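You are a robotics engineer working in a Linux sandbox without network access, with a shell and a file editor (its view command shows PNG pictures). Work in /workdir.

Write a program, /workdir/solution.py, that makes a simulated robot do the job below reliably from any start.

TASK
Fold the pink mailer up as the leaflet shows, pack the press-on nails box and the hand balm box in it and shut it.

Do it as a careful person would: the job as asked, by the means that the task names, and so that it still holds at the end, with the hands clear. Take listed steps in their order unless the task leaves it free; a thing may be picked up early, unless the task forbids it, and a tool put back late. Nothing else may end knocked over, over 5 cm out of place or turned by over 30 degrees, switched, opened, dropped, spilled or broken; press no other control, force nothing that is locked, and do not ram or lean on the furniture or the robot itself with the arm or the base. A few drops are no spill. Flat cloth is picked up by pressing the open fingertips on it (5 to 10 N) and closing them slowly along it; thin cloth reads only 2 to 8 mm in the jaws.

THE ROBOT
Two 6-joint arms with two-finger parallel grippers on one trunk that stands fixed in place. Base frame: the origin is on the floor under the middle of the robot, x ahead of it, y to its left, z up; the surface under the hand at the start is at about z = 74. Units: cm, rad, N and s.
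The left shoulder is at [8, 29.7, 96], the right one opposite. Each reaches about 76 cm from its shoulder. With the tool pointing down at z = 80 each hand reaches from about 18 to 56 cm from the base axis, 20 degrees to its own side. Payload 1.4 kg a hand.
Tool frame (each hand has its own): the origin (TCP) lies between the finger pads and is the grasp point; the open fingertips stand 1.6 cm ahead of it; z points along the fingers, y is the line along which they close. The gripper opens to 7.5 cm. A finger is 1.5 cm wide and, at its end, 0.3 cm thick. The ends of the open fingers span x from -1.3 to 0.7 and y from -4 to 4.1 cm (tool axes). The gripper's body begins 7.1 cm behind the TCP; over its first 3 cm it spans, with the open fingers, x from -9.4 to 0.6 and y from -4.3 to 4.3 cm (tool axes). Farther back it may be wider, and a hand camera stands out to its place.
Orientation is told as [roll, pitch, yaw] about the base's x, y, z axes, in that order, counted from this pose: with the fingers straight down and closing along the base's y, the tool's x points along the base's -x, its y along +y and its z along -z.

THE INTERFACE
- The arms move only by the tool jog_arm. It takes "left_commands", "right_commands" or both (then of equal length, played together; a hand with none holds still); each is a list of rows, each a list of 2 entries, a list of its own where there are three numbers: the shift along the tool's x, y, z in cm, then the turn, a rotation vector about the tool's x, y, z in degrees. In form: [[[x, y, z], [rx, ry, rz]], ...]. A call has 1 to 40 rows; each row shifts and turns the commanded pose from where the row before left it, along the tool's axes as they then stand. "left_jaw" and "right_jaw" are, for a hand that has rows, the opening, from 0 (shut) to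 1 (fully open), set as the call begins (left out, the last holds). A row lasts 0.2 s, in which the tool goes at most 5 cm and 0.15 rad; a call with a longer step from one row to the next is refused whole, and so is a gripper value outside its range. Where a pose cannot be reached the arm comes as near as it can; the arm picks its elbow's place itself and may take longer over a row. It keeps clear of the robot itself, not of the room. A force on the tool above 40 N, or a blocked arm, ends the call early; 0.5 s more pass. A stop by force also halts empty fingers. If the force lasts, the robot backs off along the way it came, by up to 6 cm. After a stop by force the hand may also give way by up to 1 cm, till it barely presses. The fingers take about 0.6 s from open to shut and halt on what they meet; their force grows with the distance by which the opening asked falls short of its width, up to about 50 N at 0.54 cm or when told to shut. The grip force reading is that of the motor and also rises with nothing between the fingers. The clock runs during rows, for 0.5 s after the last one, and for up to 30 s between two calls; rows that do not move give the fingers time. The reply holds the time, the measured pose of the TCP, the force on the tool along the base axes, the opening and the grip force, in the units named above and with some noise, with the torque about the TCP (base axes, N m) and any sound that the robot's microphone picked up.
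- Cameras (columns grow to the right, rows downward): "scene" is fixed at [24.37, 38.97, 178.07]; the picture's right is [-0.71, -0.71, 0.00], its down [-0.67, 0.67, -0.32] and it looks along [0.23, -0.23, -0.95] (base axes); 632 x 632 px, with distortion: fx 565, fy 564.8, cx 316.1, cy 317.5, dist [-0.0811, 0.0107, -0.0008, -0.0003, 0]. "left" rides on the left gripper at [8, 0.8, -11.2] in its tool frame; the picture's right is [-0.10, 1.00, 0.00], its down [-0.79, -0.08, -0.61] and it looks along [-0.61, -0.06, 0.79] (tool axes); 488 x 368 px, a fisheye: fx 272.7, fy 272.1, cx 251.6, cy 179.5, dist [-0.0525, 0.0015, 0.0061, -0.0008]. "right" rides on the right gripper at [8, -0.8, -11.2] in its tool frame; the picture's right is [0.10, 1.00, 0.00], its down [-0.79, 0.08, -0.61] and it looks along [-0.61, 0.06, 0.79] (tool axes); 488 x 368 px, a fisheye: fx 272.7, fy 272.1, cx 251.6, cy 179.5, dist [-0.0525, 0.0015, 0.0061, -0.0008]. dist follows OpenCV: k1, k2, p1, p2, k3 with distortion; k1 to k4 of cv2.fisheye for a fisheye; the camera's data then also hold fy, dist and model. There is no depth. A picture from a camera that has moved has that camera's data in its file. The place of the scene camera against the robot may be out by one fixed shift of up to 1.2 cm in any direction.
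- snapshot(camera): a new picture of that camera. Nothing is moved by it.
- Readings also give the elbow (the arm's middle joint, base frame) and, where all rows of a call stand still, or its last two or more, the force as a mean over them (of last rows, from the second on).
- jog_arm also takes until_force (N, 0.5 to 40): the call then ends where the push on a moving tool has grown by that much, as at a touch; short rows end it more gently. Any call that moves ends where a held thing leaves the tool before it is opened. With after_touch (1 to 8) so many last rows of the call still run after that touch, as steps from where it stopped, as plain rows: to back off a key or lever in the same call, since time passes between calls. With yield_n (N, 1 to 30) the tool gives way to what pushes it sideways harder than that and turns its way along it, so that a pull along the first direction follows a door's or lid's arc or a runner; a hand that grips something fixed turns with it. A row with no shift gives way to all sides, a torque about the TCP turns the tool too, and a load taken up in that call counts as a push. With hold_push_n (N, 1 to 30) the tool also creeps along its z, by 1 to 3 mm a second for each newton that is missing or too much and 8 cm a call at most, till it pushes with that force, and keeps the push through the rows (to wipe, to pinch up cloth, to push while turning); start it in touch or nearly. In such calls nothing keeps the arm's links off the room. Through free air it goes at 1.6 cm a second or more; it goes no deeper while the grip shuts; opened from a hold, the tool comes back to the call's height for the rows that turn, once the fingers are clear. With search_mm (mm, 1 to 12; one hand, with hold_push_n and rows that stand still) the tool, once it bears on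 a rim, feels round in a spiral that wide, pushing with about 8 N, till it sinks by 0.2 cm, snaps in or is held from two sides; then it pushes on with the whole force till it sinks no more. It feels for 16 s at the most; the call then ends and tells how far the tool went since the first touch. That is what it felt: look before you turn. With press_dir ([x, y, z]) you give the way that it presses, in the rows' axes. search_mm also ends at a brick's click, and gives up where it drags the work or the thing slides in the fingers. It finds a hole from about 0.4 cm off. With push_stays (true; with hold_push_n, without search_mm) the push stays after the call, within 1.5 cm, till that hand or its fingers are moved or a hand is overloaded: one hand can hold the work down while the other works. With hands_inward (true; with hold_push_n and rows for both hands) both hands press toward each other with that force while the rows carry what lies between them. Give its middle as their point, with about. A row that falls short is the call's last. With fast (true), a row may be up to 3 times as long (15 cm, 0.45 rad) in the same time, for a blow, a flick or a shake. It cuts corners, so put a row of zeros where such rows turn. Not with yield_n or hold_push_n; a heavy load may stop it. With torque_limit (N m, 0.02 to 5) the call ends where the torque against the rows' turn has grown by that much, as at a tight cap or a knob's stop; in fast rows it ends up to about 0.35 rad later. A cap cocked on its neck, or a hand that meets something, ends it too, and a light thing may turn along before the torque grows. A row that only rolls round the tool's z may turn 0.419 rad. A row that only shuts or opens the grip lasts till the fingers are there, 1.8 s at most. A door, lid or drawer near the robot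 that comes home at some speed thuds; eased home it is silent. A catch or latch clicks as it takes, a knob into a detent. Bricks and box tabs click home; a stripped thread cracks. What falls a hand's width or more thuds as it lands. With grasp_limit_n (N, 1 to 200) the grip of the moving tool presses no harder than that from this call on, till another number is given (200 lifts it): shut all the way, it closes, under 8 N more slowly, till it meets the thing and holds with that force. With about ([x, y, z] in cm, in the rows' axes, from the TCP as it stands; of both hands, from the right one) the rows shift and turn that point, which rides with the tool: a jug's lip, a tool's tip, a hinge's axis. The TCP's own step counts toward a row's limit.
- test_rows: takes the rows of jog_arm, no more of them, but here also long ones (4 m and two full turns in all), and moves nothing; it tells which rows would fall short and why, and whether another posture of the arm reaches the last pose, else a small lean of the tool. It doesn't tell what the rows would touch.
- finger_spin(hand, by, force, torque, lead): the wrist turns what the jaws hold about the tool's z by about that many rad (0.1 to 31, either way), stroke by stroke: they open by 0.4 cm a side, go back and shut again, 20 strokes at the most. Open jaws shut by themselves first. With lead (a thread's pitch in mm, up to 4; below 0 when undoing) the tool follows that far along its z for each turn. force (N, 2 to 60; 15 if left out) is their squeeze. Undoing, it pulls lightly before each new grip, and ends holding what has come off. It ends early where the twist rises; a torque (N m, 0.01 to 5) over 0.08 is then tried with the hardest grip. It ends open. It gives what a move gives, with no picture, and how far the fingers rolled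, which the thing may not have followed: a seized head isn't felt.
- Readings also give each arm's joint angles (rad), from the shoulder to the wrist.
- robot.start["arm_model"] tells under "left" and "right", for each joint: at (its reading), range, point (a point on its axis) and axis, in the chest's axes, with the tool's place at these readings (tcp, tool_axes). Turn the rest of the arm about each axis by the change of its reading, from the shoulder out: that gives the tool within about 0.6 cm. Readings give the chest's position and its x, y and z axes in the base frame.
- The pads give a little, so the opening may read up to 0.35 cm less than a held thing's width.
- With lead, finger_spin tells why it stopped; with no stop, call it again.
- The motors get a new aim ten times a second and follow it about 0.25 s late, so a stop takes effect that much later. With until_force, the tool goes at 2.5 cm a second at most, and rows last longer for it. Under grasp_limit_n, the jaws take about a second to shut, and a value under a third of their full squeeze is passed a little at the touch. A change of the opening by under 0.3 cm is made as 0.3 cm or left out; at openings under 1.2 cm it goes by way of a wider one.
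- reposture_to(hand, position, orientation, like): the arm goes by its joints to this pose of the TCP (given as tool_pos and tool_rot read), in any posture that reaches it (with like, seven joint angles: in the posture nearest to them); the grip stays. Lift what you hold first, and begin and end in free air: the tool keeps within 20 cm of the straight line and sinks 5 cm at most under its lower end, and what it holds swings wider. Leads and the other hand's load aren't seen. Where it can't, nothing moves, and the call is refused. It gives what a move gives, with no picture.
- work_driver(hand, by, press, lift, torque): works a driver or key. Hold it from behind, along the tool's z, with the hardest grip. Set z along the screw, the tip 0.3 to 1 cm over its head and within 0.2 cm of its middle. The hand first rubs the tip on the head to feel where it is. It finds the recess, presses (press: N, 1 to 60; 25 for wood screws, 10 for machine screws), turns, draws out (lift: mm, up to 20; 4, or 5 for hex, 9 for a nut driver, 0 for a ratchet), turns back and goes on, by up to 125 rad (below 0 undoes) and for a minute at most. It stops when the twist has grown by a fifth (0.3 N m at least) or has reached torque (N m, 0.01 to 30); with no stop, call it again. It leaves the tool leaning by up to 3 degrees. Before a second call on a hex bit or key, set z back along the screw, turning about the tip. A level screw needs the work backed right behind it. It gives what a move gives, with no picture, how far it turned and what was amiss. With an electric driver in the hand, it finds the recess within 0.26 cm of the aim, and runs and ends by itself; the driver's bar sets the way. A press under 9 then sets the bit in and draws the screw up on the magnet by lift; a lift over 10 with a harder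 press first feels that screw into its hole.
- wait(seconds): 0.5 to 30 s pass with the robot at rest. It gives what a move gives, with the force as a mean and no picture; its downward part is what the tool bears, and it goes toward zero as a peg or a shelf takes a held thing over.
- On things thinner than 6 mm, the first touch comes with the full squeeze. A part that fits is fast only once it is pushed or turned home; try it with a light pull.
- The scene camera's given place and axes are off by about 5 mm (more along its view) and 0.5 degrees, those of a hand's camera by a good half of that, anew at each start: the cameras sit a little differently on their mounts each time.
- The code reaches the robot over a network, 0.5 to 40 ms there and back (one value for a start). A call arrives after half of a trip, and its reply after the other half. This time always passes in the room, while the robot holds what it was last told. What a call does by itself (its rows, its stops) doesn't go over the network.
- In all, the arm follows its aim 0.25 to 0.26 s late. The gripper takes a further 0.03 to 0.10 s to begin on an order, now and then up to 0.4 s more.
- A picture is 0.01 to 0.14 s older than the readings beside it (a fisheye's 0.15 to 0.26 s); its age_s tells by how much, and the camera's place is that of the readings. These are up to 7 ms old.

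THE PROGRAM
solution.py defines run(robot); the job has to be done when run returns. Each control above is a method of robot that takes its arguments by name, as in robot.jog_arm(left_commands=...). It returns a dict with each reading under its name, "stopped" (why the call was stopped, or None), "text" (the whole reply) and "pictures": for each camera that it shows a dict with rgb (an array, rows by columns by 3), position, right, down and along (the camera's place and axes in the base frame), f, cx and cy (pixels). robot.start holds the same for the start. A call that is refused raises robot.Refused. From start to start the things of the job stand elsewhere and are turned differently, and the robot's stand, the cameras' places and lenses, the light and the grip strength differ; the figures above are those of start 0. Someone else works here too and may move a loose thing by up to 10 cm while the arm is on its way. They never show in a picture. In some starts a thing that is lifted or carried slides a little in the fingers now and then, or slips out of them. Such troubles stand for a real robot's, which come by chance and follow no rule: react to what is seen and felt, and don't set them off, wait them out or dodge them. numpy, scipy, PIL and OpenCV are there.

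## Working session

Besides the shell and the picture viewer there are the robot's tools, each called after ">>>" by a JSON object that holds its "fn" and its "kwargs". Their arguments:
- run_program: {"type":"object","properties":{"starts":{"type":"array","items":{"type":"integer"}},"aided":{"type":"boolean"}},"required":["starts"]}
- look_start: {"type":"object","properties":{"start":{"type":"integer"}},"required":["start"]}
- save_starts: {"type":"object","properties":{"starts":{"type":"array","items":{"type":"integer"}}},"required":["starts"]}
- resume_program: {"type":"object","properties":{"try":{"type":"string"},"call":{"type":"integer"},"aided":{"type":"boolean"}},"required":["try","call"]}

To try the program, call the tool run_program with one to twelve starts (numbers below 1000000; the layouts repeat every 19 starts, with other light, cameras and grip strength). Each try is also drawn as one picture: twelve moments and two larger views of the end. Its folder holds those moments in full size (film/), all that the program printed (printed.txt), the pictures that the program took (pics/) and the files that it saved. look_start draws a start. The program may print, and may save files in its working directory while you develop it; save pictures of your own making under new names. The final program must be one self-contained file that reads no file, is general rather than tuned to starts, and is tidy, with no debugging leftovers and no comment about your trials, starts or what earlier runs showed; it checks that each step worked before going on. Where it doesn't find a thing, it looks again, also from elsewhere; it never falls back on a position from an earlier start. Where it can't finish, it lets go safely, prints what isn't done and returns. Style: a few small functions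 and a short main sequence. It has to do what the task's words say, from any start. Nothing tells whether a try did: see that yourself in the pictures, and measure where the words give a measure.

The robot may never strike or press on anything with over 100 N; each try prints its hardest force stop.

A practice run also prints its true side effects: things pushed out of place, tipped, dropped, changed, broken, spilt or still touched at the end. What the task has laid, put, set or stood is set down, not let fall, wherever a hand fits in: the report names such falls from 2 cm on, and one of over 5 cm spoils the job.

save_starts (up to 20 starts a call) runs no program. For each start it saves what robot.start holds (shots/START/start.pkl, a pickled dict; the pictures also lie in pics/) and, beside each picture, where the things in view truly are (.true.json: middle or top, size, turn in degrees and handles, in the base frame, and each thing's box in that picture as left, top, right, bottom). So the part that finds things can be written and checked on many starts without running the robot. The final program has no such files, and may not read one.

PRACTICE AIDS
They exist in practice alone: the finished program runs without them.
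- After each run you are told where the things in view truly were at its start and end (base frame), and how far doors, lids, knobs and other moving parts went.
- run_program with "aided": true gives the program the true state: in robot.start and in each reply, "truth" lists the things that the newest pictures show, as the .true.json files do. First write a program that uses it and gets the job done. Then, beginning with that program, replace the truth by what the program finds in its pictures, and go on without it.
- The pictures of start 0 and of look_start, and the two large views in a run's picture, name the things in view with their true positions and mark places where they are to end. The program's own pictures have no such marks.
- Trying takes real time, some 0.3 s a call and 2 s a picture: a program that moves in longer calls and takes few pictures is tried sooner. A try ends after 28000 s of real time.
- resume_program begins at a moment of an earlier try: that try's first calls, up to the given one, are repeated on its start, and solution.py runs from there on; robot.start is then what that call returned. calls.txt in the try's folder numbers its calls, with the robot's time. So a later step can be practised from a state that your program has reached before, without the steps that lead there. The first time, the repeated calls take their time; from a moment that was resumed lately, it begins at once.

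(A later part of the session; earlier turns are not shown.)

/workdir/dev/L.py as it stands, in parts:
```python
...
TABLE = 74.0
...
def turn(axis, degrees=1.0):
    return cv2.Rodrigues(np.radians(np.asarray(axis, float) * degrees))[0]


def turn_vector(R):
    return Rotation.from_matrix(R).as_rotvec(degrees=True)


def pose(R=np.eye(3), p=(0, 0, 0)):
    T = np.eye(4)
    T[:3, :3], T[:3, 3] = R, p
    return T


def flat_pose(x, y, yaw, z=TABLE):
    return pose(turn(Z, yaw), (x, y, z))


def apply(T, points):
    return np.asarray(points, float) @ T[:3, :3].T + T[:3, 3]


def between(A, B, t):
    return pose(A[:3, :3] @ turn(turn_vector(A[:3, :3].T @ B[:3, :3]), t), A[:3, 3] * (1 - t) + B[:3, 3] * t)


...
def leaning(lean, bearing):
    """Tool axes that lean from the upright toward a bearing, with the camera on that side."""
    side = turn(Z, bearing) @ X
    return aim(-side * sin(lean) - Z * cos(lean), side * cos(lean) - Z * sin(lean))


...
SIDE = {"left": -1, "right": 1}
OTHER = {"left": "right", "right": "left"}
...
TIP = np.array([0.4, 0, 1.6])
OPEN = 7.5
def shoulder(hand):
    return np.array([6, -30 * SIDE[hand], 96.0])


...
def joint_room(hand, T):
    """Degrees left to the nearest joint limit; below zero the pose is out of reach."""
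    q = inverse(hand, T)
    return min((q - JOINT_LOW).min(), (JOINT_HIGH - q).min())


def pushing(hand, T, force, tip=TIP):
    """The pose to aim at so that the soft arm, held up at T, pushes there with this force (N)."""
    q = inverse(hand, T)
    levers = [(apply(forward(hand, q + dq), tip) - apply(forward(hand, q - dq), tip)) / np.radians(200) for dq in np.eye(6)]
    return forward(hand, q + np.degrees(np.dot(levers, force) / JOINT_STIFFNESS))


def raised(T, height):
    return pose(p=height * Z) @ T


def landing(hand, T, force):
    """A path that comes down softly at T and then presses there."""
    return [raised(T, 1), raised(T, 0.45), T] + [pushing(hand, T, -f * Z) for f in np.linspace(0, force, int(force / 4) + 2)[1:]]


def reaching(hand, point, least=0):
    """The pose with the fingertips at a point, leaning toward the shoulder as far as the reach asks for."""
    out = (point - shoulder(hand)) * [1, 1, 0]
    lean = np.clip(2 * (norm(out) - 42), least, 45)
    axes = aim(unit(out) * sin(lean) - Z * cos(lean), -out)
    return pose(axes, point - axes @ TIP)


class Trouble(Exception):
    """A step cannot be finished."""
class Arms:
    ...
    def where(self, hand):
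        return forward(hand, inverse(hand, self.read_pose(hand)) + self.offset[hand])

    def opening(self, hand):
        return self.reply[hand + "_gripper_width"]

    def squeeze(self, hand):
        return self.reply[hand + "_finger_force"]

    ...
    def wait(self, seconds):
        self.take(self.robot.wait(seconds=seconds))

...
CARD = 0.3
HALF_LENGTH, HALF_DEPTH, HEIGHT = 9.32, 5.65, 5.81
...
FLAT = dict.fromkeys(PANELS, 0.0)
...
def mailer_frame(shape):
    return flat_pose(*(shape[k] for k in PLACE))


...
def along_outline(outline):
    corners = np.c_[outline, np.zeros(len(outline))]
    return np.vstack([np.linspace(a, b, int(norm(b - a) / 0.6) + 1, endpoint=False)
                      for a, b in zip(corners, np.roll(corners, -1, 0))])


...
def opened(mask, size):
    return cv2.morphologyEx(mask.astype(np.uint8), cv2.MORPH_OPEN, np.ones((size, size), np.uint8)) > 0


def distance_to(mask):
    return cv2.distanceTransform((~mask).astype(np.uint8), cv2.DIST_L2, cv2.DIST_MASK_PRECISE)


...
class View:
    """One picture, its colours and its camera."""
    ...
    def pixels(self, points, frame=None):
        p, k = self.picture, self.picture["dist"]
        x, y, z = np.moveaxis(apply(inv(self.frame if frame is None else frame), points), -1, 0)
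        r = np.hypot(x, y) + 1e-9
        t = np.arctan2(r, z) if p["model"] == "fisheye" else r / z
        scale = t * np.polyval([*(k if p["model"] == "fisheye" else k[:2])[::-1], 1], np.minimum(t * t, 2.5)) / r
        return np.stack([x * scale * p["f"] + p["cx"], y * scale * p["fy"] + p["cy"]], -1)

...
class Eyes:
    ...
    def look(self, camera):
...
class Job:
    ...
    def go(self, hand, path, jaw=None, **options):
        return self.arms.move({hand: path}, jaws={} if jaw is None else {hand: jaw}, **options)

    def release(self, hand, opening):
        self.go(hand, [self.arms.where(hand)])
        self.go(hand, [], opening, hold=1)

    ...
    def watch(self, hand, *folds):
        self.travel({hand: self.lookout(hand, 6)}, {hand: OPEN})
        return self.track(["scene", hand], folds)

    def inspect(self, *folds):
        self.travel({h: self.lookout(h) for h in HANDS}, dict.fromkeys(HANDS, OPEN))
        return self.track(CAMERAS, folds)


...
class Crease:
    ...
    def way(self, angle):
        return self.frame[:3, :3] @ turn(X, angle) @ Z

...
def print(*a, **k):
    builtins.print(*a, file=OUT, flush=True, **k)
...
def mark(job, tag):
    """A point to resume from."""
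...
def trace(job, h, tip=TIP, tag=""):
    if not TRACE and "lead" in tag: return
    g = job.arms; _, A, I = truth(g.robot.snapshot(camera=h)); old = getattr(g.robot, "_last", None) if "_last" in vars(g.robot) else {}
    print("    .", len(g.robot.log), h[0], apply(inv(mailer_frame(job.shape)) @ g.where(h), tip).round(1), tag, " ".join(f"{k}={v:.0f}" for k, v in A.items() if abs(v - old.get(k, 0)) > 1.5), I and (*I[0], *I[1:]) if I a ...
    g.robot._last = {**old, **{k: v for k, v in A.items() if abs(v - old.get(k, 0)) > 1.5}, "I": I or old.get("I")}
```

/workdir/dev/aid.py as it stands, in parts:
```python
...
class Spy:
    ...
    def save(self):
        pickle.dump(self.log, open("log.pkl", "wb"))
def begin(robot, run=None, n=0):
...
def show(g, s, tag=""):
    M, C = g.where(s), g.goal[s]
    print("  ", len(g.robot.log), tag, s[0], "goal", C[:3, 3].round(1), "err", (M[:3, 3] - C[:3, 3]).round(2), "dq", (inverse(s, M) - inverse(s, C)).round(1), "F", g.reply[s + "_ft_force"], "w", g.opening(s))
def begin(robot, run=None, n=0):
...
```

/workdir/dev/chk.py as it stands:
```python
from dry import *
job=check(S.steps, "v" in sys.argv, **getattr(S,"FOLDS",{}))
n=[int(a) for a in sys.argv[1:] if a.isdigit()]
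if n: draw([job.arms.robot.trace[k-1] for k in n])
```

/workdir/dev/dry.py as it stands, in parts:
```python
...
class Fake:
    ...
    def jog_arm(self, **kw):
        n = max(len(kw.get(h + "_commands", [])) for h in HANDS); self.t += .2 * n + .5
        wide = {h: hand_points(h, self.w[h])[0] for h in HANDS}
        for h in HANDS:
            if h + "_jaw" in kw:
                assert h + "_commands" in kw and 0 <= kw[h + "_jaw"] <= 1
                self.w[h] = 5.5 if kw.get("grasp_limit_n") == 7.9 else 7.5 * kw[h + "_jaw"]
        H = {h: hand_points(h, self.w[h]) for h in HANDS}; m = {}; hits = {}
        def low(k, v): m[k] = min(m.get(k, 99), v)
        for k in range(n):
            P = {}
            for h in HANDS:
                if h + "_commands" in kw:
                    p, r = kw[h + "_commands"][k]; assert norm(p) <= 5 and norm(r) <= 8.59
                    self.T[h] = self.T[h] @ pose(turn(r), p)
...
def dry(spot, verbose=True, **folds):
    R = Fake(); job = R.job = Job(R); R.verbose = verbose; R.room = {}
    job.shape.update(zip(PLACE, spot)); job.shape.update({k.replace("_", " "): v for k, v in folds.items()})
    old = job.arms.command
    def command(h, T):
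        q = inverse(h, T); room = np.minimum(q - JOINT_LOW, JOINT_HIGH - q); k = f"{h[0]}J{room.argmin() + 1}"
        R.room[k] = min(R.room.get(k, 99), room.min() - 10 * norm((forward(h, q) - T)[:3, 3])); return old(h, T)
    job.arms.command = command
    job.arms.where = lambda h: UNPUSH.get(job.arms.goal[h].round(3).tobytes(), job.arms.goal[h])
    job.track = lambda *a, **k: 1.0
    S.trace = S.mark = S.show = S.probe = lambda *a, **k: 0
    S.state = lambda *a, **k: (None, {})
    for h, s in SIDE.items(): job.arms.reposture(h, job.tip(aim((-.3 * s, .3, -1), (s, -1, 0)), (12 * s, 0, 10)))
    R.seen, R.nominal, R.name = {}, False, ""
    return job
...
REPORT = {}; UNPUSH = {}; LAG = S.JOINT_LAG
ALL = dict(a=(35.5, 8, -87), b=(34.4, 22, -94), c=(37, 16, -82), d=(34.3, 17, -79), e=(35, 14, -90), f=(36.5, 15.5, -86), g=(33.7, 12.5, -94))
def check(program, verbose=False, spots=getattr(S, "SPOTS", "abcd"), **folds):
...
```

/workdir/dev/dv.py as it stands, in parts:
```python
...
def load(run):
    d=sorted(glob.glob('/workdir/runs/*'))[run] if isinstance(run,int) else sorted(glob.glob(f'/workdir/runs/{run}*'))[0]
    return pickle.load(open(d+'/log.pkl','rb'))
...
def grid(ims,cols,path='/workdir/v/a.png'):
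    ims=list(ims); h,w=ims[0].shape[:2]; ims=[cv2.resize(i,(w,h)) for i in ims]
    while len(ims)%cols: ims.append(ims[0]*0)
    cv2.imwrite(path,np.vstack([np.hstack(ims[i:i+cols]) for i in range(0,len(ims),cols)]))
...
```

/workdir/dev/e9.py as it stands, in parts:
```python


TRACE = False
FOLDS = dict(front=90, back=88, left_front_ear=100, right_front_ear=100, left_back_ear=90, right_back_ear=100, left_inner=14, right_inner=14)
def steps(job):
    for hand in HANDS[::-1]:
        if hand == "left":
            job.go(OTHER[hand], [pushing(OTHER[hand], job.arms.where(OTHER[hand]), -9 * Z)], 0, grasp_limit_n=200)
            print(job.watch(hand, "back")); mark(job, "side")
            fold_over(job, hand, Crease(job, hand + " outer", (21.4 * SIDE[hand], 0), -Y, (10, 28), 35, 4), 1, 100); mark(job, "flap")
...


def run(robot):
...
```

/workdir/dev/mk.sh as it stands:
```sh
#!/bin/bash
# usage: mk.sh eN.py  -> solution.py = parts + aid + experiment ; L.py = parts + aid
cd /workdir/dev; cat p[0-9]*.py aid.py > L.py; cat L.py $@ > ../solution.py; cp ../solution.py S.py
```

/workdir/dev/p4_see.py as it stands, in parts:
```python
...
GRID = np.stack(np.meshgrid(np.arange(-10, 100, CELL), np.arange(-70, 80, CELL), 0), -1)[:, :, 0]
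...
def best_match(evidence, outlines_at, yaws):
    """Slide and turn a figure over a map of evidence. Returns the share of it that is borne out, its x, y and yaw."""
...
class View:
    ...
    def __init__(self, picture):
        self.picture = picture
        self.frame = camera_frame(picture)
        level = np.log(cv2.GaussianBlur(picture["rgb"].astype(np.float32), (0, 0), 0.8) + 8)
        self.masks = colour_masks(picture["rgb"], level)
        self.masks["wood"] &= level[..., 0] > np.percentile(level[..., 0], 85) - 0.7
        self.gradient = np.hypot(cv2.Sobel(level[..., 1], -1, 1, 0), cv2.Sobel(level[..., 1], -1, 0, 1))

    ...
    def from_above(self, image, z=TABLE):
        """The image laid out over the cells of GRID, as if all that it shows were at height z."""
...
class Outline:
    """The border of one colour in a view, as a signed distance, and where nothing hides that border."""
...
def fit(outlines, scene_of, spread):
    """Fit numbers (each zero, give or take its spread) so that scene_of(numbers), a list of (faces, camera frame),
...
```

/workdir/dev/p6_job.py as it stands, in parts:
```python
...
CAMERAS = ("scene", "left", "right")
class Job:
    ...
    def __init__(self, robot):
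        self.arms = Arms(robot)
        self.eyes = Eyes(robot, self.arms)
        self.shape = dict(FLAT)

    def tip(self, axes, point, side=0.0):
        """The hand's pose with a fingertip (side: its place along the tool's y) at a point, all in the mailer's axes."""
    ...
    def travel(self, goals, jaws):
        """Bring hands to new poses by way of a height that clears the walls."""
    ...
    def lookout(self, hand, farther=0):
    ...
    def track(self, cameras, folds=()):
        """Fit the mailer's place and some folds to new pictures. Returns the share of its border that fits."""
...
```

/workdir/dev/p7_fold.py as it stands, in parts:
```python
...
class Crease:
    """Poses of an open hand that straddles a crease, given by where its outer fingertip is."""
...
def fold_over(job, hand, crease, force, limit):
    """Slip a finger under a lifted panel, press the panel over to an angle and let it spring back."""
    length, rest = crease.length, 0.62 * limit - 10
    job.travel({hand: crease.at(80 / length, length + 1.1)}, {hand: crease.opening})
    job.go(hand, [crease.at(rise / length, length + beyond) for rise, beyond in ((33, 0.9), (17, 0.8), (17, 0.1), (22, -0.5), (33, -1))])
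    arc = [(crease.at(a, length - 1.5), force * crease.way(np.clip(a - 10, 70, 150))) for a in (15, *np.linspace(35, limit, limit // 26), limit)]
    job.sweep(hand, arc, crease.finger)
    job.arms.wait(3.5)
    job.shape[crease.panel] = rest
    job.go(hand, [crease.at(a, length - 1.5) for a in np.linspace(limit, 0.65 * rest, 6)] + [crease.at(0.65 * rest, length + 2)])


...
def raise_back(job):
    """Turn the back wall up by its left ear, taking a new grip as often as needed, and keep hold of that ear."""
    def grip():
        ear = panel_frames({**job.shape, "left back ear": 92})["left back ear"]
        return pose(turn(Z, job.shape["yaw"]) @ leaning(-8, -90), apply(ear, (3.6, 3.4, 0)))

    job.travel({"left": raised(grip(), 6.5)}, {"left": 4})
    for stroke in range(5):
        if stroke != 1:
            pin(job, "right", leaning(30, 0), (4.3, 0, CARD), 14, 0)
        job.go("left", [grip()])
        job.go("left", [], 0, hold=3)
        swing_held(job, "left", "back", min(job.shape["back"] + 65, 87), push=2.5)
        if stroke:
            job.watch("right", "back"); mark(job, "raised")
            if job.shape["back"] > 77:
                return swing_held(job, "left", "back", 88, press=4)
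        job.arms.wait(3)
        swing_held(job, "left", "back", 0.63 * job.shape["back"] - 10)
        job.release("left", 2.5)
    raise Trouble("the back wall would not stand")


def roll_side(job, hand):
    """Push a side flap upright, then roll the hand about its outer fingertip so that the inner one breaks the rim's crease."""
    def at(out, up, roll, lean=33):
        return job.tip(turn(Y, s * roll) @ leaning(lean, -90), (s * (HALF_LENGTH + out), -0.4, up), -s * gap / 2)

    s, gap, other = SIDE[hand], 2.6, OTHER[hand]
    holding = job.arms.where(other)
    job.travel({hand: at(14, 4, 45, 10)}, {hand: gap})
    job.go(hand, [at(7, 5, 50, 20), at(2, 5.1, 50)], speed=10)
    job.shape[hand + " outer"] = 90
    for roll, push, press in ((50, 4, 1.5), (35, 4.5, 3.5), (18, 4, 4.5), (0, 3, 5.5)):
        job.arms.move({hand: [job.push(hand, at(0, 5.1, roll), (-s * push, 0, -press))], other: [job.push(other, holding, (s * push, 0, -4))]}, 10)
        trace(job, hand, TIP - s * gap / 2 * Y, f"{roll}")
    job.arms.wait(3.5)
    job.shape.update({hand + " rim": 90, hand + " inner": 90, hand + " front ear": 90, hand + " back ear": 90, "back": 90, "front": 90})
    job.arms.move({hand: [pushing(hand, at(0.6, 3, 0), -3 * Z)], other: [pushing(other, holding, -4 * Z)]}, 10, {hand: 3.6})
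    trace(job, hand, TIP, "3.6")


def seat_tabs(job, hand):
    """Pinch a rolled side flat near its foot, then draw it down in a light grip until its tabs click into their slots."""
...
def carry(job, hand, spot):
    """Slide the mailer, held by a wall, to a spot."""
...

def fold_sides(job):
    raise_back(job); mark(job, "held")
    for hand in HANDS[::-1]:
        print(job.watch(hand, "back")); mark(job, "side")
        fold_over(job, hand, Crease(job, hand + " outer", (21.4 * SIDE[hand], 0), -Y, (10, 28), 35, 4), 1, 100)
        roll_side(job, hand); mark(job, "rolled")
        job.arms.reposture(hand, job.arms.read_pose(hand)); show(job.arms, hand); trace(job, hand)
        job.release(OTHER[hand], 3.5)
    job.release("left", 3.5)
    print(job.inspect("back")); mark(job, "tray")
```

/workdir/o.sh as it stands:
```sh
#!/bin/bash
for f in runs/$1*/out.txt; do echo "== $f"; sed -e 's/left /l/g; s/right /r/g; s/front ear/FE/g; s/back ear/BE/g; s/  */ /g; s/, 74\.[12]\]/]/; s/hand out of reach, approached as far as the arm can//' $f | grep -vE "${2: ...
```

```bash
cd /workdir; ./o.sh 044 "^'" 200
```

```text
== runs/044_start0/out.txt
 . 271 r [ 7.2 -1. 2.6] full 49.9 0.88 Ri=106 Ro=90 LB=95 Rt=75 RF=90 LF=100 B=88 Li=18 F=89 (34.2, 18.2, 74.1, -83.0, 0)
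 . 275 r [ 7.4 -0.4 4.3] off 0.1 1.76 Rt=79 Ri=100 (34.2, 18.1, 74.1, -83.0, 0)
 SOUND at call 276 heard: click, click
 . 277 r [ 7.7 -0.4 4.3] pinched 17.4 0.92 Rt=81 (34.2, 18.1, 74.2, -83.0, 0)
 . 279 r [ 7.6 -0.6 3.9] drawn 18.1 
 279 r goal [32.9 7.1 74.4] err [1.78 2.32 5.07] dq [ 0.2 -5.2 -2.1 0.4 1.4 0.1] F [-2.3, -0.2, 19.5] w 0.94
0.8855421686746988
@@ 293 t=351.8 side | est 36.7 15.0 -89.8 Rt=90 Ri=90 B=87 | true ([37.5, 15.3], -90.0, 0) F=89 B=89 Ro=90 Rt=81 Ri=99 Li=18 RF=90 lid=-1
@@ 303 t=368.4 flap | est 36.7 15.0 -89.8 Rt=90 Ri=90 B=87 Lo=52 | true ([37.5, 15.3], -90.0, 0) F=89 B=89 Ro=90 Rt=81 Ri=99 Li=18 RF=90 lid=-1
 . 308 l [-10. -0.2 5. ] 50 Lt=13 Li=26 Lo=91 LF=104 LB=105 (37.8, 14.7, 74.2, -90.0, 0)
 . 310 l [-9.8 -0.2 5.3] 35 Lt=33 Li=29 LF=109 LB=110 (37.8, 14.6, 74.1, -91.0, 0)
 . 312 l [-8.6 -0.2 5.5] 18 Lt=57 Li=38 
 . 314 l [-8.6 -0.2 5.2] 0 Lt=76 Li=42 
 . 317 l [-8. -0.5 2.8] 3.6 LF=90 Li=50 Lo=89 Lt=98 LB=90 (37.8, 14.7, 74.1, -90.0, 0)
@@ 317 t=382.1 rolled | est 36.7 15.0 -89.8 Rt=90 Li=90 Lt=90 Ri=90 | true ([37.8, 14.7], -90.0, 0) F=90 Ro=90 Lo=89 Rt=81 Lt=98 Ri=99 Li=50 RF=90 LF=90 LB=90
 . 320 l [-8.1 -1.7 1.8] full 50.5 0.84 Ri=99 Li=109 Lt=71 F=87 (37.8, 14.4, 74.1, -90.0, 0)
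 . 324 l [-8. -1.5 3.5] off 0.1 1.84 Lt=70 
 . 326 l [-8.1 -1.5 3.6] pinched 9.0 0.96 Lo=90 (37.8, 14.4, 74.2, -90.0, 0)
 SOUND at call 327 heard: click, click
 . 328 l [-8.1 -1.5 1. ] drawn 8.4 Li=98 Lt=83 (37.8, 14.4, 74.1, -90.0, 0)
 328 l goal [32.1 23.6 75.3] err [ 2.72 -0.63 1.37] dq [ 0.1 -1.5 -1.3 -3. 0.7 -0.4] F [-0.4, 0.0, 10.5] w 0.96
0.9483568075117371
@@ 339 t=399.6 tray | est 37.4 14.1 -90.4 Rt=90 B=90 | true ([38.0, 14.3], -90.0, 0) F=89 B=89 Ro=90 Lo=90 Rt=82 Lt=82 Ri=98 Li=97 RF=90 LF=90 LB=90 T=-1
```

```bash
cd /workdir/dev
python3 - <<'E'
s=open('p7_fold.py').read()
s=s.replace('''    job.arms.wait(3.5)
    job.shape.update({hand + " rim": 90''','''    job.shape.update({hand + " rim": 90''')
s=s.replace('''    trace(job, hand, TIP, "3.6")
''','''    job.arms.wait(3)
    trace(job, hand, TIP, "3.6")
''')
a=s.index('def fold_sides')
s=s[:a]+'''def fold_side(job, hand):
    print(job.watch(hand, "back")); mark(job, "side")
    fold_over(job, hand, Crease(job, hand + " outer", (21.4 * SIDE[hand], 0), -Y, (10, 28), 35, 4), 1, 100)
    roll_side(job, hand); mark(job, "rolled")
    seat_tabs(job, hand)
    job.go(hand, [job.arms.where(hand)], 0, grasp_limit_n=200)
    job.release(OTHER[hand], 3.5)


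def fold_sides(job):
    raise_back(job); mark(job, "held")
    fold_side(job, "right")
    job.watch("left", "back")
    carry(job, "right", (37, 15, -90))
    job.go("right", [pushing("right", job.arms.where("right"), -9 * Z)])
    fold_side(job, "left")
    job.release("left", 3.5)
    print(job.inspect("back")); mark(job, "tray")
'''
open('p7_fold.py','w').write(s)
E
./mk.sh e9.py
python3 - <<'E'
from dv import *
for n in range(19):
    T={}
    for f in glob.glob(f'/workdir/shots/{n}/pics/*.true.json'):
        d=json.load(open(f)); d=d if isinstance(d,list) else d['things']
        for t in d: T[t['name']]=t
    out=[]
    for name in ('press-on nails box','hand balm box'):
        if name not in T: continue
        t=T[name]; p=np.array([*t['centre'][:2],74.8]); r=(shoulder('right')-p)[:2]; rad=np.degrees(np.arctan2(r[1],r[0]))%360
        res=[]
        for roll in (0,8):
            best=None
            for lean in range(0,64,3):
                for b in (t['yaw']%360,(t['yaw']+180)%360):
                    for ro in (roll,-roll):
                        side=turn(Z,b)@X; A=turn(side,ro)@leaning(lean,b)
                        if best is None and joint_room('right',pose(A,p-A@TIP))>5: best=(lean,round(b))
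            res.append(best)
        out.append(f"{t['centre'][:2]} {t['size']} d={norm(r):.0f} off={(t['yaw']-rad+90)%180-90:.0f} {res}")
    print(n,' | '.join(out), [k for k in T if 'mailer' not in k and 'box' not in k])
E
```

```text
0 [57.0, -14.2] [9.5, 5.2, 1.7] d=53 off=-1 [(12, 196), (12, 196)] | [54.5, -5.2] [10.0, 4.0, 1.7] d=54 off=-11 [(15, 196), (15, 196)] ['guest towel']
1 [58.2, -20.2] [9.5, 5.2, 1.7] d=53 off=32 [(12, 223), (9, 223)] | [64.6, -27.0] [10.0, 4.0, 1.7] d=59 off=40 [(30, 223), (21, 223)] ['guest towel']
2 [47.8, -6.7] [9.5, 5.2, 1.7] d=48 off=-40 [(0, 169), (0, 169)] | [46.1, -15.8] [10.0, 4.0, 1.7] d=43 off=-30 [(0, 169), (0, 169)] ['guest towel']
3 [40.5, -13.8] [9.5, 5.2, 1.7] d=38 off=30 [(0, 235), (0, 235)] | [48.1, -19.1] [10.0, 4.0, 1.7] d=43 off=40 [(0, 235), (0, 235)] ['guest towel']
4 [57.3, -21.1] [9.5, 5.2, 1.7] d=52 off=57 [(9, 247), (0, 247)] | [65.9, -24.7] [10.0, 4.0, 1.7] d=60 off=62 [(54, 247), (33, 247)] []
5 [55.6, -18.8] [9.5, 5.2, 1.7] d=51 off=-13 [(9, 180), (6, 180)] | [55.7, -28.1] [10.0, 4.0, 1.7] d=50 off=-2 [(6, 180), (6, 180)] ['guest towel']
6 [53.8, -13.5] [9.5, 5.2, 1.7] d=51 off=-64 [(0, 135), (0, 135)] | [47.2, -20.0] [10.0, 4.0, 1.7] d=42 off=-59 [(0, 135), (0, 135)] ['guest towel']
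7 [49.1, -24.0] [9.5, 5.2, 1.7] d=44 off=-13 [(0, 175), (0, 175)] | [48.3, -33.3] [10.0, 4.0, 1.7] d=42 off=-1 [(0, 175), (0, 175)] []
8 [46.8, -28.3] [9.5, 5.2, 1.7] d=41 off=73 [(0, 255), (0, 255)] | [55.8, -30.7] [10.0, 4.0, 1.7] d=50 off=76 [(0, 255), (0, 255)] ['guest towel']
9 [41.9, -17.1] [9.5, 5.2, 1.7] d=38 off=-86 [(0, 294), (0, 294)] | [50.5, -13.4] [10.0, 4.0, 1.7] d=47 off=-86 [(0, 294), (0, 294)] ['guest towel']
10 [42.0, -9.3] [9.5, 5.2, 1.7] d=42 off=58 [(0, 268), (0, 268)] | [51.3, -9.6] [10.0, 4.0, 1.7] d=50 off=64 [(0, 268), (0, 268)] ['guest towel']
11 [42.4, -19.4] [9.5, 5.2, 1.7] d=38 off=10 [(0, 206), (0, 206)] | [46.5, -27.8] [10.0, 4.0, 1.7] d=41 off=23 [(0, 206), (0, 206)] ['guest towel']
12 [49.1, -14.3] [9.5, 5.2, 1.7] d=46 off=42 [(0, 242), (0, 242)] | [57.3, -18.7] [10.0, 4.0, 1.7] d=53 off=50 [(12, 242), (3, 242)] ['guest towel']
13 [43.3, -13.6] [9.5, 5.2, 1.7] d=41 off=41 [(0, 245), (0, 245)] | [51.8, -17.5] [10.0, 4.0, 1.7] d=47 off=50 [(0, 245), (0, 245)] ['guest towel']
14 [62.0, -13.9] [9.5, 5.2, 1.7] d=58 off=81 [None, None] | [52.7, -15.1] [10.0, 4.0, 1.7] d=49 off=79 [(0, 97), (0, 97)] ['guest towel']
15 [40.7, -21.2] [9.5, 5.2, 1.7] d=36 off=72 [(0, 86), (0, 86)] | [31.5, -20.6] [10.0, 4.0, 1.7] d=27 off=66 [(0, 86), (0, 86)] ['order board']
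16 [60.0, -24.6] [9.5, 5.2, 1.7] d=54 off=-12 [(15, 174), (15, 174)] | [61.0, -15.4] [10.0, 4.0, 1.7] d=57 off=-21 [(21, 174), (18, 174)] ['guest towel']
17 [60.5, -25.1] [9.5, 5.2, 1.7] d=55 off=-89 [None, (0, 276)] | [69.8, -24.2] [10.0, 4.0, 1.7] d=64 off=-89 [None, None] ['guest towel']
18 [45.8, -12.5] [9.5, 5.2, 1.7] d=43 off=21 [(0, 225), (0, 225)] | [52.4, -19.1] [10.0, 4.0, 1.7] d=48 off=32 [(0, 225), (0, 225)] ['guest towel']
```

```bash
cd /workdir/dev; cat > tb.py <<'E'
from dv import *
ims=[]
for n in range(19):
    S0=pickle.load(open(f'/workdir/shots/{n}/start.pkl','rb'))
    T={}
    for f in glob.glob(f'/workdir/shots/{n}/pics/*.true.json'):
        d=json.load(open(f)); d=d if isinstance(d,list) else d['things']
        for t in d: T[t['name']]=t
    c=(np.array(T['press-on nails box']['centre'])+T['hand balm box']['centre'])/2
    for cam in ('scene','right'):
        v=View(S0['pictures'][cam]); x,y=v.pixels(c).astype(int); r=50 if cam=='scene' else 80
        rgb=np.pad(v.picture['rgb'][:,:,::-1],((300,300),(300,300),(0,0))); m=np.zeros_like(rgb)
        for k,col in dict(purple=(200,0,150),green=(0,200,0),teal=(200,200,0),pink=(180,150,255),wood=(60,140,180),blue=(255,0,0),red=(0,0,200),grey=(60,60,60)).items(): m[300:-300,300:-300][v.masks[k]]=col
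        x=np.clip(x,-200,700); y=np.clip(y,-200,560)
        for im in (rgb,m): ims.append(cv2.resize(im[y+300-r:y+300+r,x+300-r:x+300+r],(112,112)))
grid(ims,12)
E
python3 tb.py
```

```text
(no output)
```

View /workdir/v/a.png

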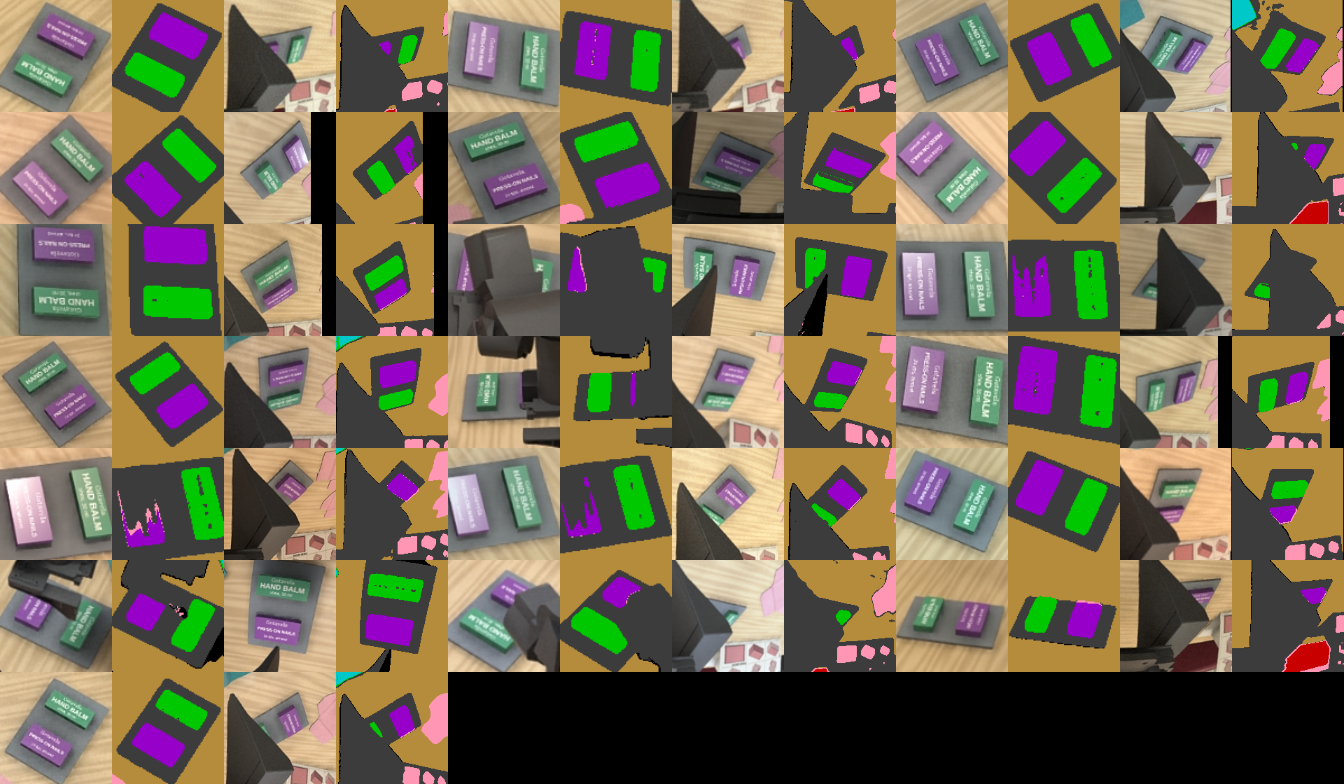

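```bash
cd /workdir/dev; cat > p8_pack.py <<'E'


# ---------------------------------------------------------------- packing

BOX_HEIGHT, BOARD = 1.7, 0.8


class Box:
    """One of the cartons: its looks and where it lies."""

    def __init__(self, name, colour, length, width):
        self.name, self.colour, self.length, self.width = name, colour, length, width
        self.edge = along_outline(np.array([(1, 1), (-1, 1), (-1, -1), (1, -1)]) * (length / 2, width / 2))
        self.frame = None

    def faces(self, frame):
        return [apply(frame, self.edge + z * Z) for z in np.linspace(0, BOX_HEIGHT, 4)]

    def locate(self, view, floor):
        """Find the carton within the right hand's reach; floor(x, y) is the height of what it would lie on there."""
        def scene_of(numbers):
            return [(self.faces(flat_pose(*(place + numbers), z)), view.frame)]

        colour, glare = view.masks[self.colour], view.masks["white"]
        evidence = view.from_above(colour + 0.3 * glare, TABLE + 2)
        evidence = (evidence - cv2.blur(evidence, (35, 35))) * (norm((GRID - shoulder("right"))[..., :2], axis=2) < 76)
        score, *place = best_match(evidence, lambda yaw: self.faces(flat_pose(0, 0, yaw))[:1], range(0, 180, 5))
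        if score < 0.33:
            return False
        z = floor(view, *place[:2])
        numbers, misses = fit([Outline(view, colour | glare, ~view.masks["black"])], scene_of, [1.5, 1.5, 10])
        self.frame = flat_pose(*(place + numbers), z)
        self.debug = round(score, 2), round((misses < 2).mean(), 2), len(misses)
        return (misses < 2).sum() > 25
E
python3 - <<'E'
s=open('p4_see.py').read()
s=s.replace('''        self.gradient =''','''        bright = np.median(level[..., 1][self.masks["wood"] | self.masks["pink"]])
        self.masks["white"] = self.masks["grey"] & (level[..., 2] > bright - 0.05)
        self.masks["black"] = self.masks["grey"] & (level[..., 1] < bright - 1.0)
        self.gradient =''')
open('p4_see.py','w').write(s)
E
./mk.sh e9.py
cat > tb.py <<'E'
from dv import *
ims=[]
for n in range(19):
    S0=pickle.load(open(f'/workdir/shots/{n}/start.pkl','rb'))
    T={}
    for f in glob.glob(f'/workdir/shots/{n}/pics/*.true.json'):
        d=json.load(open(f)); d=d if isinstance(d,list) else d['things']
        for t in d: T[t['name']]=t
    c=(np.array(T['press-on nails box']['centre'])+T['hand balm box']['centre'])/2; out=[]
    for cam in ('scene','right'):
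        v=View(S0['pictures'][cam]); x,y=v.pixels(c).astype(int); r=50 if cam=='scene' else 80
        for b in (Box('press-on nails box','purple',9.5,5.2),Box('hand balm box','green',10,4)):
            b.debug=None; ok=b.locate(v,lambda *a:74.8); t=T[b.name]
            out.append(f"{int(ok)} {b.debug and tuple(map(float,b.debug))}"+(f" {(b.frame[:2,3]-t['centre'][:2]).round(1)} {(turn_vector(b.frame[:3,:3])[2]-t['yaw']+90)%180-90:.0f}" if b.debug else ""))
        rgb=np.pad(v.picture['rgb'][:,:,::-1],((300,300),(300,300),(0,0))); m=np.zeros_like(rgb)
        for k,col in dict(purple=(200,0,150),green=(0,200,0),teal=(200,200,0),pink=(180,150,255),wood=(60,140,180),blue=(255,0,0),red=(0,0,200),grey=(90,90,90),white=(255,255,255),black=(0,0,60)).items(): m[300:-300,300:-300][v.masks[k]]=col
        x=np.clip(x,-200,700); y=np.clip(y,-200,560)
        for im in (m,): ims.append(cv2.resize(im[y+300-r:y+300+r,x+300-r:x+300+r],(112,112)))
    print(n,' | '.join(out).replace(', ',','))
grid(ims,10)
E
python3 tb.py
```

```text
0 1 (0.69,0.94,101.0) [0.4 0. ] -1 | 1 (0.75,0.82,99.0) [0.3 0. ] -0 | 0 None | 1 (0.72,0.95,61.0) [-1.5 -0.4] 1
1 1 (0.68,0.94,124.0) [ 0.4 -0. ] 1 | 1 (0.74,0.74,93.0) [ 0.4 -0.1] 1 | 1 (0.33,0.97,73.0) [ 1.  -2.5] -1 | 0 None
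2 1 (0.71,0.89,160.0) [ 0.8 -1.6] -1 | 1 (0.75,0.65,132.0) [ 0.7 -1.8] -0 | 1 (0.65,0.98,61.0) [-1.3  0.1] 4 | 1 (0.7,0.88,49.0) [-1.2 -0.1] 5
3 1 (0.7,0.91,151.0) [-0.6 -0.4] 1 | 1 (0.76,0.79,131.0) [-0.6 -0.5] 1 | 1 (0.59,0.99,90.0) [-0.5  0.8] 1 | 1 (0.73,0.57,156.0) [-0.4  0.4] 0
4 1 (0.7,0.94,89.0) [ 0.9 -0.7] -0 | 1 (0.74,0.88,72.0) [ 0.9 -0.7] 0 | 1 (0.69,0.67,57.0) [ 2.6 -0.1] -5 | 1 (0.73,0.68,40.0) [ 4.1 -0.8] -2
5 1 (0.72,1.0,168.0) [-1.   1.5] 0 | 1 (0.75,0.61,163.0) [-1.2  1.6] -0 | 1 (0.58,1.0,39.0) [-4.7  1.7] 3 | 0 None
6 1 (0.7,0.81,84.0) [1.7 0.3] -0 | 1 (0.74,0.59,85.0) [1.4 0.1] -0 | 1 (0.63,0.86,95.0) [ 1.5 -1. ] -0 | 1 (0.67,0.68,85.0) [ 1.1 -1.2] -0
7 0 None | 0 None | 1 (0.7,0.89,146.0) [-1.5 -1.4] -3 | 1 (0.58,0.82,60.0) [-1.9 -1.2] -4
8 1 (0.55,1.0,143.0) [-0.8 -0.4] 1 | 1 (0.74,0.9,104.0) [-0.8 -0.5] 0 | 0 None | 1 (0.41,0.36,84.0) [ 1.5 -5.2] -57
9 1 (0.7,0.9,123.0) [ 1.  -0.1] -1 | 1 (0.75,0.8,106.0) [ 0.9 -0. ] -1 | 1 (0.68,1.0,62.0) [-1.6  0.9] -3 | 1 (0.71,0.96,53.0) [-2.   0.6] -4
10 0 None | 1 (0.75,0.76,111.0) [-1.1 -0.7] -1 | 1 (0.71,0.97,65.0) [-1.2 -1.6] 0 | 1 (0.74,0.95,56.0) [-1.7 -1.9] 0
11 1 (0.69,0.98,130.0) [1.1 0.3] 0 | 1 (0.75,0.85,92.0) [1.1 0.4] 1 | 1 (0.68,0.72,58.0) [ 0.7 -2. ] -5 | 1 (0.74,0.8,60.0) [-0.2 -2.1] -5
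12 0 None | 1 (0.71,0.97,91.0) [ 0.  -0.5] -0 | 1 (0.7,0.84,85.0) [-2.2 -1.6] 2 | 0 None
13 1 (0.35,0.95,108.0) [-0.9  1.4] -1 | 1 (0.74,0.91,91.0) [-1.1  1.5] 0 | 1 (0.7,0.95,110.0) [ 0.9 -1.9] -2 | 1 (0.44,0.97,36.0) [ 0.6 -2.4] -2
14 1 (0.71,0.89,118.0) [ 1.2 -1.1] 0 | 1 (0.76,0.6,151.0) [ 1.1 -1.1] 1 | 1 (0.55,0.57,54.0) [-1.  -1.9] -13 | 1 (0.73,0.91,56.0) [-0.4 -1.6] 2
15 1 (0.47,0.64,98.0) [-0.1 -0.4] 1 | 1 (0.75,0.75,102.0) [-0.1 -0.4] -3 | 1 (0.7,0.98,89.0) [-1.7 -0.5] -3 | 1 (0.74,0.9,78.0) [-1.5  0.1] -4
16 0 (0.41,0.19,74.0) [ 3.3 -2.2] -88 | 1 (0.72,0.77,65.0) [ 0.3 -0.3] -2 | 0 None | 1 (0.44,0.41,108.0) [ 0.  -2.6] 53
17 1 (0.7,0.95,100.0) [0.5 0. ] -1 | 1 (0.74,0.89,84.0) [0.5 0.1] -1 | 1 (0.56,0.5,52.0) [-4.6  3.9] -14 | 0 None
18 1 (0.7,0.89,135.0) [ 0.1 -0.5] 1 | 1 (0.74,0.77,115.0) [ 0.2 -0.6] 1 | 1 (0.69,0.87,140.0) [ 0.6 -1.1] -1 | 0 None
```

View /workdir/v/a.png

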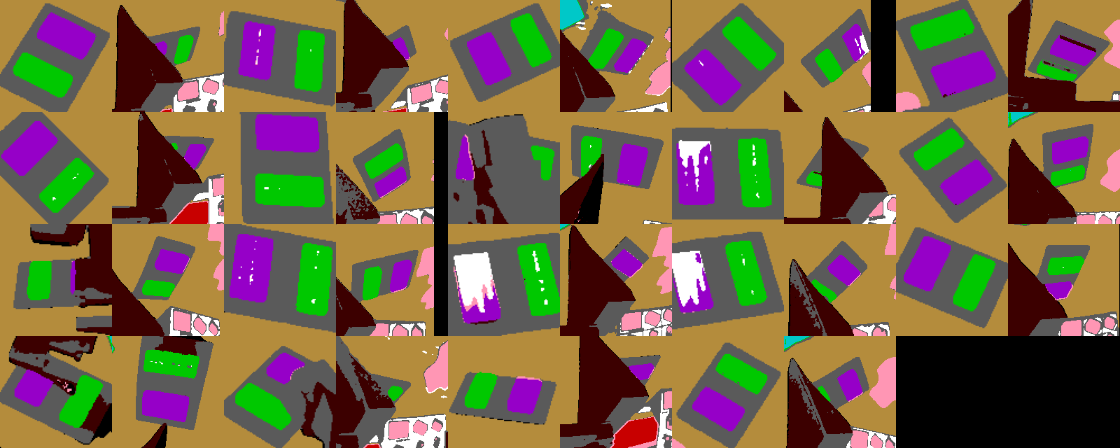

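```bash
cd /workdir/dev; cat > p8_pack.py <<'E'


# ---------------------------------------------------------------- packing

BOX_HEIGHT, BOARD = 1.7, 0.8


class Box:
    """One of the cartons: its looks and where it lies."""

    def __init__(self, name, colour, length, width):
        self.name, self.colour, self.length, self.width = name, colour, length, width
        self.edge = along_outline(np.array([(1, 1), (-1, 1), (-1, -1), (1, -1)]) * (length / 2, width / 2))
        self.frame = None

    def faces(self, frame):
        return [apply(frame, self.edge + z * Z) for z in np.linspace(0, BOX_HEIGHT, 4)]


def support(job, view, place):
    """The height of what a carton lies on at a place: the mailer's contents, the board or the table."""
    if (np.abs(apply(inv(mailer_frame(job.shape)), (*place, 0))[:2]) < (HALF_LENGTH, HALF_DEPTH)).all():
        return TABLE + job.filled
    near = norm(GRID[..., :2] - place, axis=2) < 5.5
    wood, grey = (view.from_above(mask)[near].sum() for mask in (view.masks["wood"], view.masks["grey"] & ~view.masks["black"]))
    return TABLE + BOARD * (grey > wood)


def see_box(job, box, camera):
    """Look for a carton within the right hand's reach. True if it was found."""
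    view = job.eyes.look(camera)
    patch = view.masks[box.colour] | view.masks["white"]
    blobs = cv2.connectedComponents((distance_to(patch) < 2).astype(np.uint8))[1]
    patch &= np.isin(blobs, blobs[opened(view.masks[box.colour], 3)])
    evidence = view.from_above(patch, TABLE + 2)
    evidence = (evidence - cv2.blur(evidence, (35, 35))) * (norm((GRID - shoulder("right"))[..., :2], axis=2) < 76)
    score, *place = best_match(evidence, lambda yaw: box.faces(flat_pose(0, 0, yaw))[:1], range(0, 180, 5))
    if score < 0.45:
        print("   no", box.name, camera, score)
        return False
    z = support(job, view, place[:2])
    numbers, misses = fit([Outline(view, patch, ~view.masks["black"])],
                          lambda numbers: [(box.faces(flat_pose(*(place + numbers), z)), view.frame)], [1.5, 1.5, 10])
    box.frame = flat_pose(*(place + numbers), z)
    boxes(job, box, camera, score, misses)
    return (misses < 2.5).sum() > max(25, 0.4 * len(misses))


def grasp_pose(box):
    """The pose that takes a carton across its middle and can also set it down in the mailer; None if out of reach."""
    yaw = turn_vector(box.frame[:3, :3])[2]
    for lean in range(18, 37, 3):
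        poses = [pose(axes, box.frame[:3, 3] + 0.25 * Z - axes @ TIP) for axes in (leaning(lean, yaw), leaning(lean, yaw + 180))]
        best = max(poses, key=lambda T: joint_room("right", raised(T, 3)))
        if joint_room("right", raised(best, 3)) > 6:
            return best


def hover_pose(box):
    grasp = grasp_pose(box)
    return reaching("right", box.frame[:3, 3] + 9 * Z, 15) if grasp is None else grasp @ pose(p=-9 * Z)


def find_box(job, box):
    """Find a carton and bring the right hand over it for a close look."""
    for spot in (None, (22, -45), (40, -30), (45, -10)):
        if spot:
            job.travel({"right": reaching("right", (*spot, TABLE + 18), 30)}, {"right": OPEN})
        seen = see_box(job, box, "scene") or see_box(job, box, "right")
        for _ in range(4 * seen):
            before = box.frame
            job.travel({"right": hover_pose(box)}, {"right": OPEN})
            job.arms.wait(0.5)
            if not see_box(job, box, "right"):
                break
            if norm((box.frame - before)[:2, 3]) < 2.5:
                return
    raise Trouble(f"the {box.name} was not found")


def turn_box(job, box):
    """Hook one end of a far carton and pull it round, so that the carton points more toward the shoulder."""
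    ends = [apply(box.frame, (end * (box.length / 2 - 1.2), 0, 0.8)) for end in (1, -1)]
    end = min(ends, key=lambda point: norm(point - shoulder("right")))
    out = box.frame[:3, 1] * np.sign(box.frame[:3, 1] @ (end - shoulder("right")))
    behind, pulled = (reaching("right", end + out * (box.width / 2 + step), 25) for step in (2.2, -3))
    job.travel({"right": raised(behind, 4)}, {"right": 0})
    job.go("right", [raised(behind, 1), behind, pulled, between(pulled, behind, 0.2), raised(between(pulled, behind, 0.2), 4)], speed=6)


def holding(job, box):
    return abs(job.arms.opening("right") - box.width) < 0.7


def bring_box(job, box):
    """Take a carton and set it down in the middle of the mailer, unless it is lost on the way."""
    def over(u, height):
        return job.tip(leaning(lean, 0), (u, -0.1, height))

    grasp = grasp_pose(box)
    lean = np.degrees(np.arccos(-grasp[2, 2]))
    job.go("right", [raised(grasp, 3), raised(grasp, 1), raised(grasp, 0.4), grasp], speed=10)
    job.go("right", [], 0, hold=2, grasp_limit_n=7.9)
    show(job.arms, "right", f"gripped {job.arms.squeeze('right')}")
    for path in ([raised(grasp, 3), raised(grasp @ pose(p=-5 * Z), 4), over(23, 9)], None):
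        if not holding(job, box):
            return
        if path is None:
            job.track(["scene", "left"])
        job.go("right", path or [over(0, 9)])
    if holding(job, box):
        job.go("right", landing("right", over(0, job.filled + 0.25), 1), speed=8)
        show(job.arms, "right", f"down {job.arms.squeeze('right')}")
        job.release("right", box.width + 0.6)
        job.go("right", [over(0, 10)], speed=10)


def packed(job, box):
    corners = apply(inv(mailer_frame(job.shape)) @ box.frame, box.edge)
    return (np.abs(corners[:, :2] - (0, 0.5)) < (7.6, 5.3)).all()


def pack(job, box):
    for _ in range(8):
        job.travel({"right": job.lookout("right", 6)}, {"right": OPEN})
        find_box(job, box); mark(job, "found")
        if grasp_pose(box) is None:
            turn_box(job, box)
            continue
        bring_box(job, box)
        job.go("right", [], OPEN, hold=2, grasp_limit_n=200)
        job.track(CAMERAS)
        if see_box(job, box, "right") and packed(job, box):
            job.filled += BOX_HEIGHT
            return
    raise Trouble(f"the {box.name} is not packed")


def pack_boxes(job):
    job.watch("left")
    pack(job, Box("press-on nails box", "purple", 9.5, 5.2)); mark(job, "nails")
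    pack(job, Box("hand balm box", "green", 10.0, 4.0))
    job.inspect(); mark(job, "packed")
E
python3 - <<'E'
s=open('p6_job.py').read()
s=s.replace('''        self.shape = dict(FLAT)
''','''        self.shape = dict(FLAT)
        self.filled = CARD
''')
open('p6_job.py','w').write(s)
s=open('aid.py').read()
s+='''def boxes(job, box, camera, score, misses):
    t = [t for t in job.arms.robot.log[-1]["r"].get("truth") or [] if t["name"] == box.name]
    print("   box", len(job.arms.robot.log), camera, box.colour, f"{score:.2f} {(misses < 2.5).mean():.2f}", box.frame[:3, 3].round(1), round(turn_vector(box.frame[:3, :3])[2]) % 180, "| true", t and (t[0]["centre"], t[0]["yaw"] % 180, t[0]["tilt"]))
'''
open('aid.py','w').write(s)
s=open('dry.py').read()
s=s.replace('''    job.track = lambda''','''    def see_box(job, box, camera):
        inside = norm((job.arms.goal["right"] - mailer_frame(job.shape))[:2, 3]) < 4
        box.frame = mailer_frame(job.shape) if inside else flat_pose(*getattr(S, "BOXES", dict(purple=(57, -14.2, 16), green=(54.5, -5.2, 16)))[box.colour], 74.8); return True
    S.see_box = see_box; S.holding = lambda *a: True
    job.track = lambda''')
open('dry.py','w').write(s)
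E
cat > e9.py <<'E'


TRACE = False
SPOTS = "efg"
FOLDS = dict(front=90, back=90, left_front_ear=90, right_front_ear=90, left_back_ear=90, right_back_ear=90, left_inner=90, right_inner=90, left_rim=90, right_rim=90, left_outer=90, right_outer=90)
def steps(job):
    pack_boxes(job)


def run(robot):
    job = begin(robot, "044_start0", 339)
    try:
        steps(job)
    except Trouble as e:
        print("TROUBLE", e)
    finally:
        job.arms.robot.save()
E
sed -i 's/e=(35, 14, -90), f=(36.5, 15.5, -86), g=(33.7, 12.5, -94)/e=(37.4, 14.1, -90), f=(38, 16, -86), g=(35.7, 13, -94)/' dry.py
./mk.sh e9.py; python3 chk.py
```

```text
#42 pack:7>bring_box:15(1) R>tuck:fing=2.5g6 R>lid:fing=1.3g6 R>right wing:fing=0.4g4 rJ3=-24.8f
#57 pack:7>bring_box:17(1) R>lid:fing=5.5g4 R>tuck:fing=1.5g0 rJ3=-21.4f
#58 bring_box:19>release:1(1) R>lid:fing=4.6g0 rJ3=-5.1f
#60 bring_box:19>release:2(1) R>lid:fing=4.6g1 rJ3=-5.1f
#65 pack:7>bring_box:20(1) rJ3=-27.4f R>lid:fing=5.5g1 R>tuck:fing=2.5g4
#68 pack_boxes:2>pack:8(1) rJ3=-27.4f R>lid:fing=3.1g2 R>tuck:fing=2.5g2
#74 pack_boxes:3>pack:2>travel:7(1) R>lid:fing=0.6g0 R>tuck:fing=2.5g1
#107 pack:7>bring_box:15(2) R>tuck:fing=2.5g6 R>lid:fing=1.3g6 R>right wing:fing=0.4g4 rJ3=-24.8f
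#121 pack:7>bring_box:17(2) R>lid:fing=5.5g4 R>tuck:fing=1.5g0 rJ3=-21.5f
#122 bring_box:19>release:1(2) R>lid:fing=5.5e0 rJ3=-12.4f
#124 bring_box:19>release:2(2) rJ3=-12.4f
#128 pack:7>bring_box:20(2) rJ3=-27.4f
#131 pack_boxes:3>pack:8(1) rJ3=-27.4f R>lid:fing=3.1g2 R>tuck:fing=2.5g2
#137 pack_boxes:4>inspect:1>travel:7(1) R>lid:fing=0.6g0 R>tuck:fing=2.5g1
time 47
```

```bash
cd /workdir/dev; python3 - <<'E'
from dv import *
for spot in ((37,14,-90),(34,14,-90),(32,14,-90),(32,16,-90),(32,14,-100),(32,16,-100),(34,16,-95),(30,14,-95)):
    M=flat_pose(*spot); out=[]
    for lean in (15,18,21,24,30):
        A=leaning(lean,0); out.append([int(joint_room('right',M@pose(A,np.array((0,0,z))-A@TIP))) for z in (.5,8.5)])
    print(spot,out)
E
```

```text
(37, 14, -90) [[13, -11], [19, 11], [19, 19], [20, 20], [21, 21]]
(34, 14, -90) [[15, 15], [16, 16], [17, 17], [17, 17], [18, 18]]
(32, 14, -90) [[13, 13], [14, 14], [15, 15], [15, 15], [17, 17]]
(32, 16, -90) [[12, 10], [13, 13], [13, 13], [14, 14], [15, 15]]
(32, 14, -100) [[13, 13], [14, 14], [14, 14], [15, 15], [16, 16]]
(32, 16, -100) [[12, 12], [13, 13], [13, 13], [13, 13], [14, 14]]
(34, 16, -95) [[14, -7], [15, 13], [15, 15], [16, 16], [17, 17]]
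(30, 14, -95) [[11, 11], [12, 12], [12, 12], [13, 13], [14, 14]]
```

```bash
cd /workdir/dev; python3 - <<'E'
s=open('p8_pack.py').read()
s=s.replace("range(18, 37, 3)","range(24, 37, 3)")
s=s.replace("(u, -0.1, height))","(u, -0.25 - 2 * (height > 8), height))")
s=s.replace('''landing("right", over(0, job.filled + 0.25), 1), speed=8)''','''[over(0, 6)] + landing("right", over(0, job.filled + 0.25), 1), speed=8)''')
s=s.replace('''[over(0, 10)], speed=10)''','''[over(0, 6), over(0, 10)], speed=10)''')
open('p8_pack.py','w').write(s)
s=open('p7_fold.py').read()
s=s.replace('''    fold_side(job, "left")
''','''    fold_side(job, "left")
    job.watch("right")
    carry(job, "left", (33.5, 15, -90))
''')
open('p7_fold.py','w').write(s)
s=open('e9.py').read()
s=s.replace('''    pack_boxes(job)
''','''    if "robot_dev" not in sys.modules:
        job.filled = CARD
        job.go("left", [job.arms.where("left")], 0, grasp_limit_n=200)
        job.release("right", 3.5)
        job.watch("right")
        carry(job, "left", (33.5, 15, -90))
        job.release("left", 3.5)
        print(job.inspect("back")); mark(job, "tray")
    pack_boxes(job)
''').replace('"044_start0", 339','"044_start0", 328')
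open('e9.py','w').write(s)
E
sed -i 's/e=(37.4, 14.1, -90), f=(38, 16, -86), g=(35.7, 13, -94)/e=(33.5, 15, -90), f=(35, 16.5, -86), g=(32, 13.5, -94)/; s/self.w\[h\] = 5.5 if/self.w[h] = 5.1 if/' dry.py
./mk.sh e9.py; python3 chk.py
```

```text
#61 bring_box:19>release:2(1) R>front:fing=-0.1g1 R>lid:fing=5.3f1
#67 pack:7>bring_box:20(1) R>lid:fing=5.5g1 R>tuck:fing=0.9g2
time 48
```

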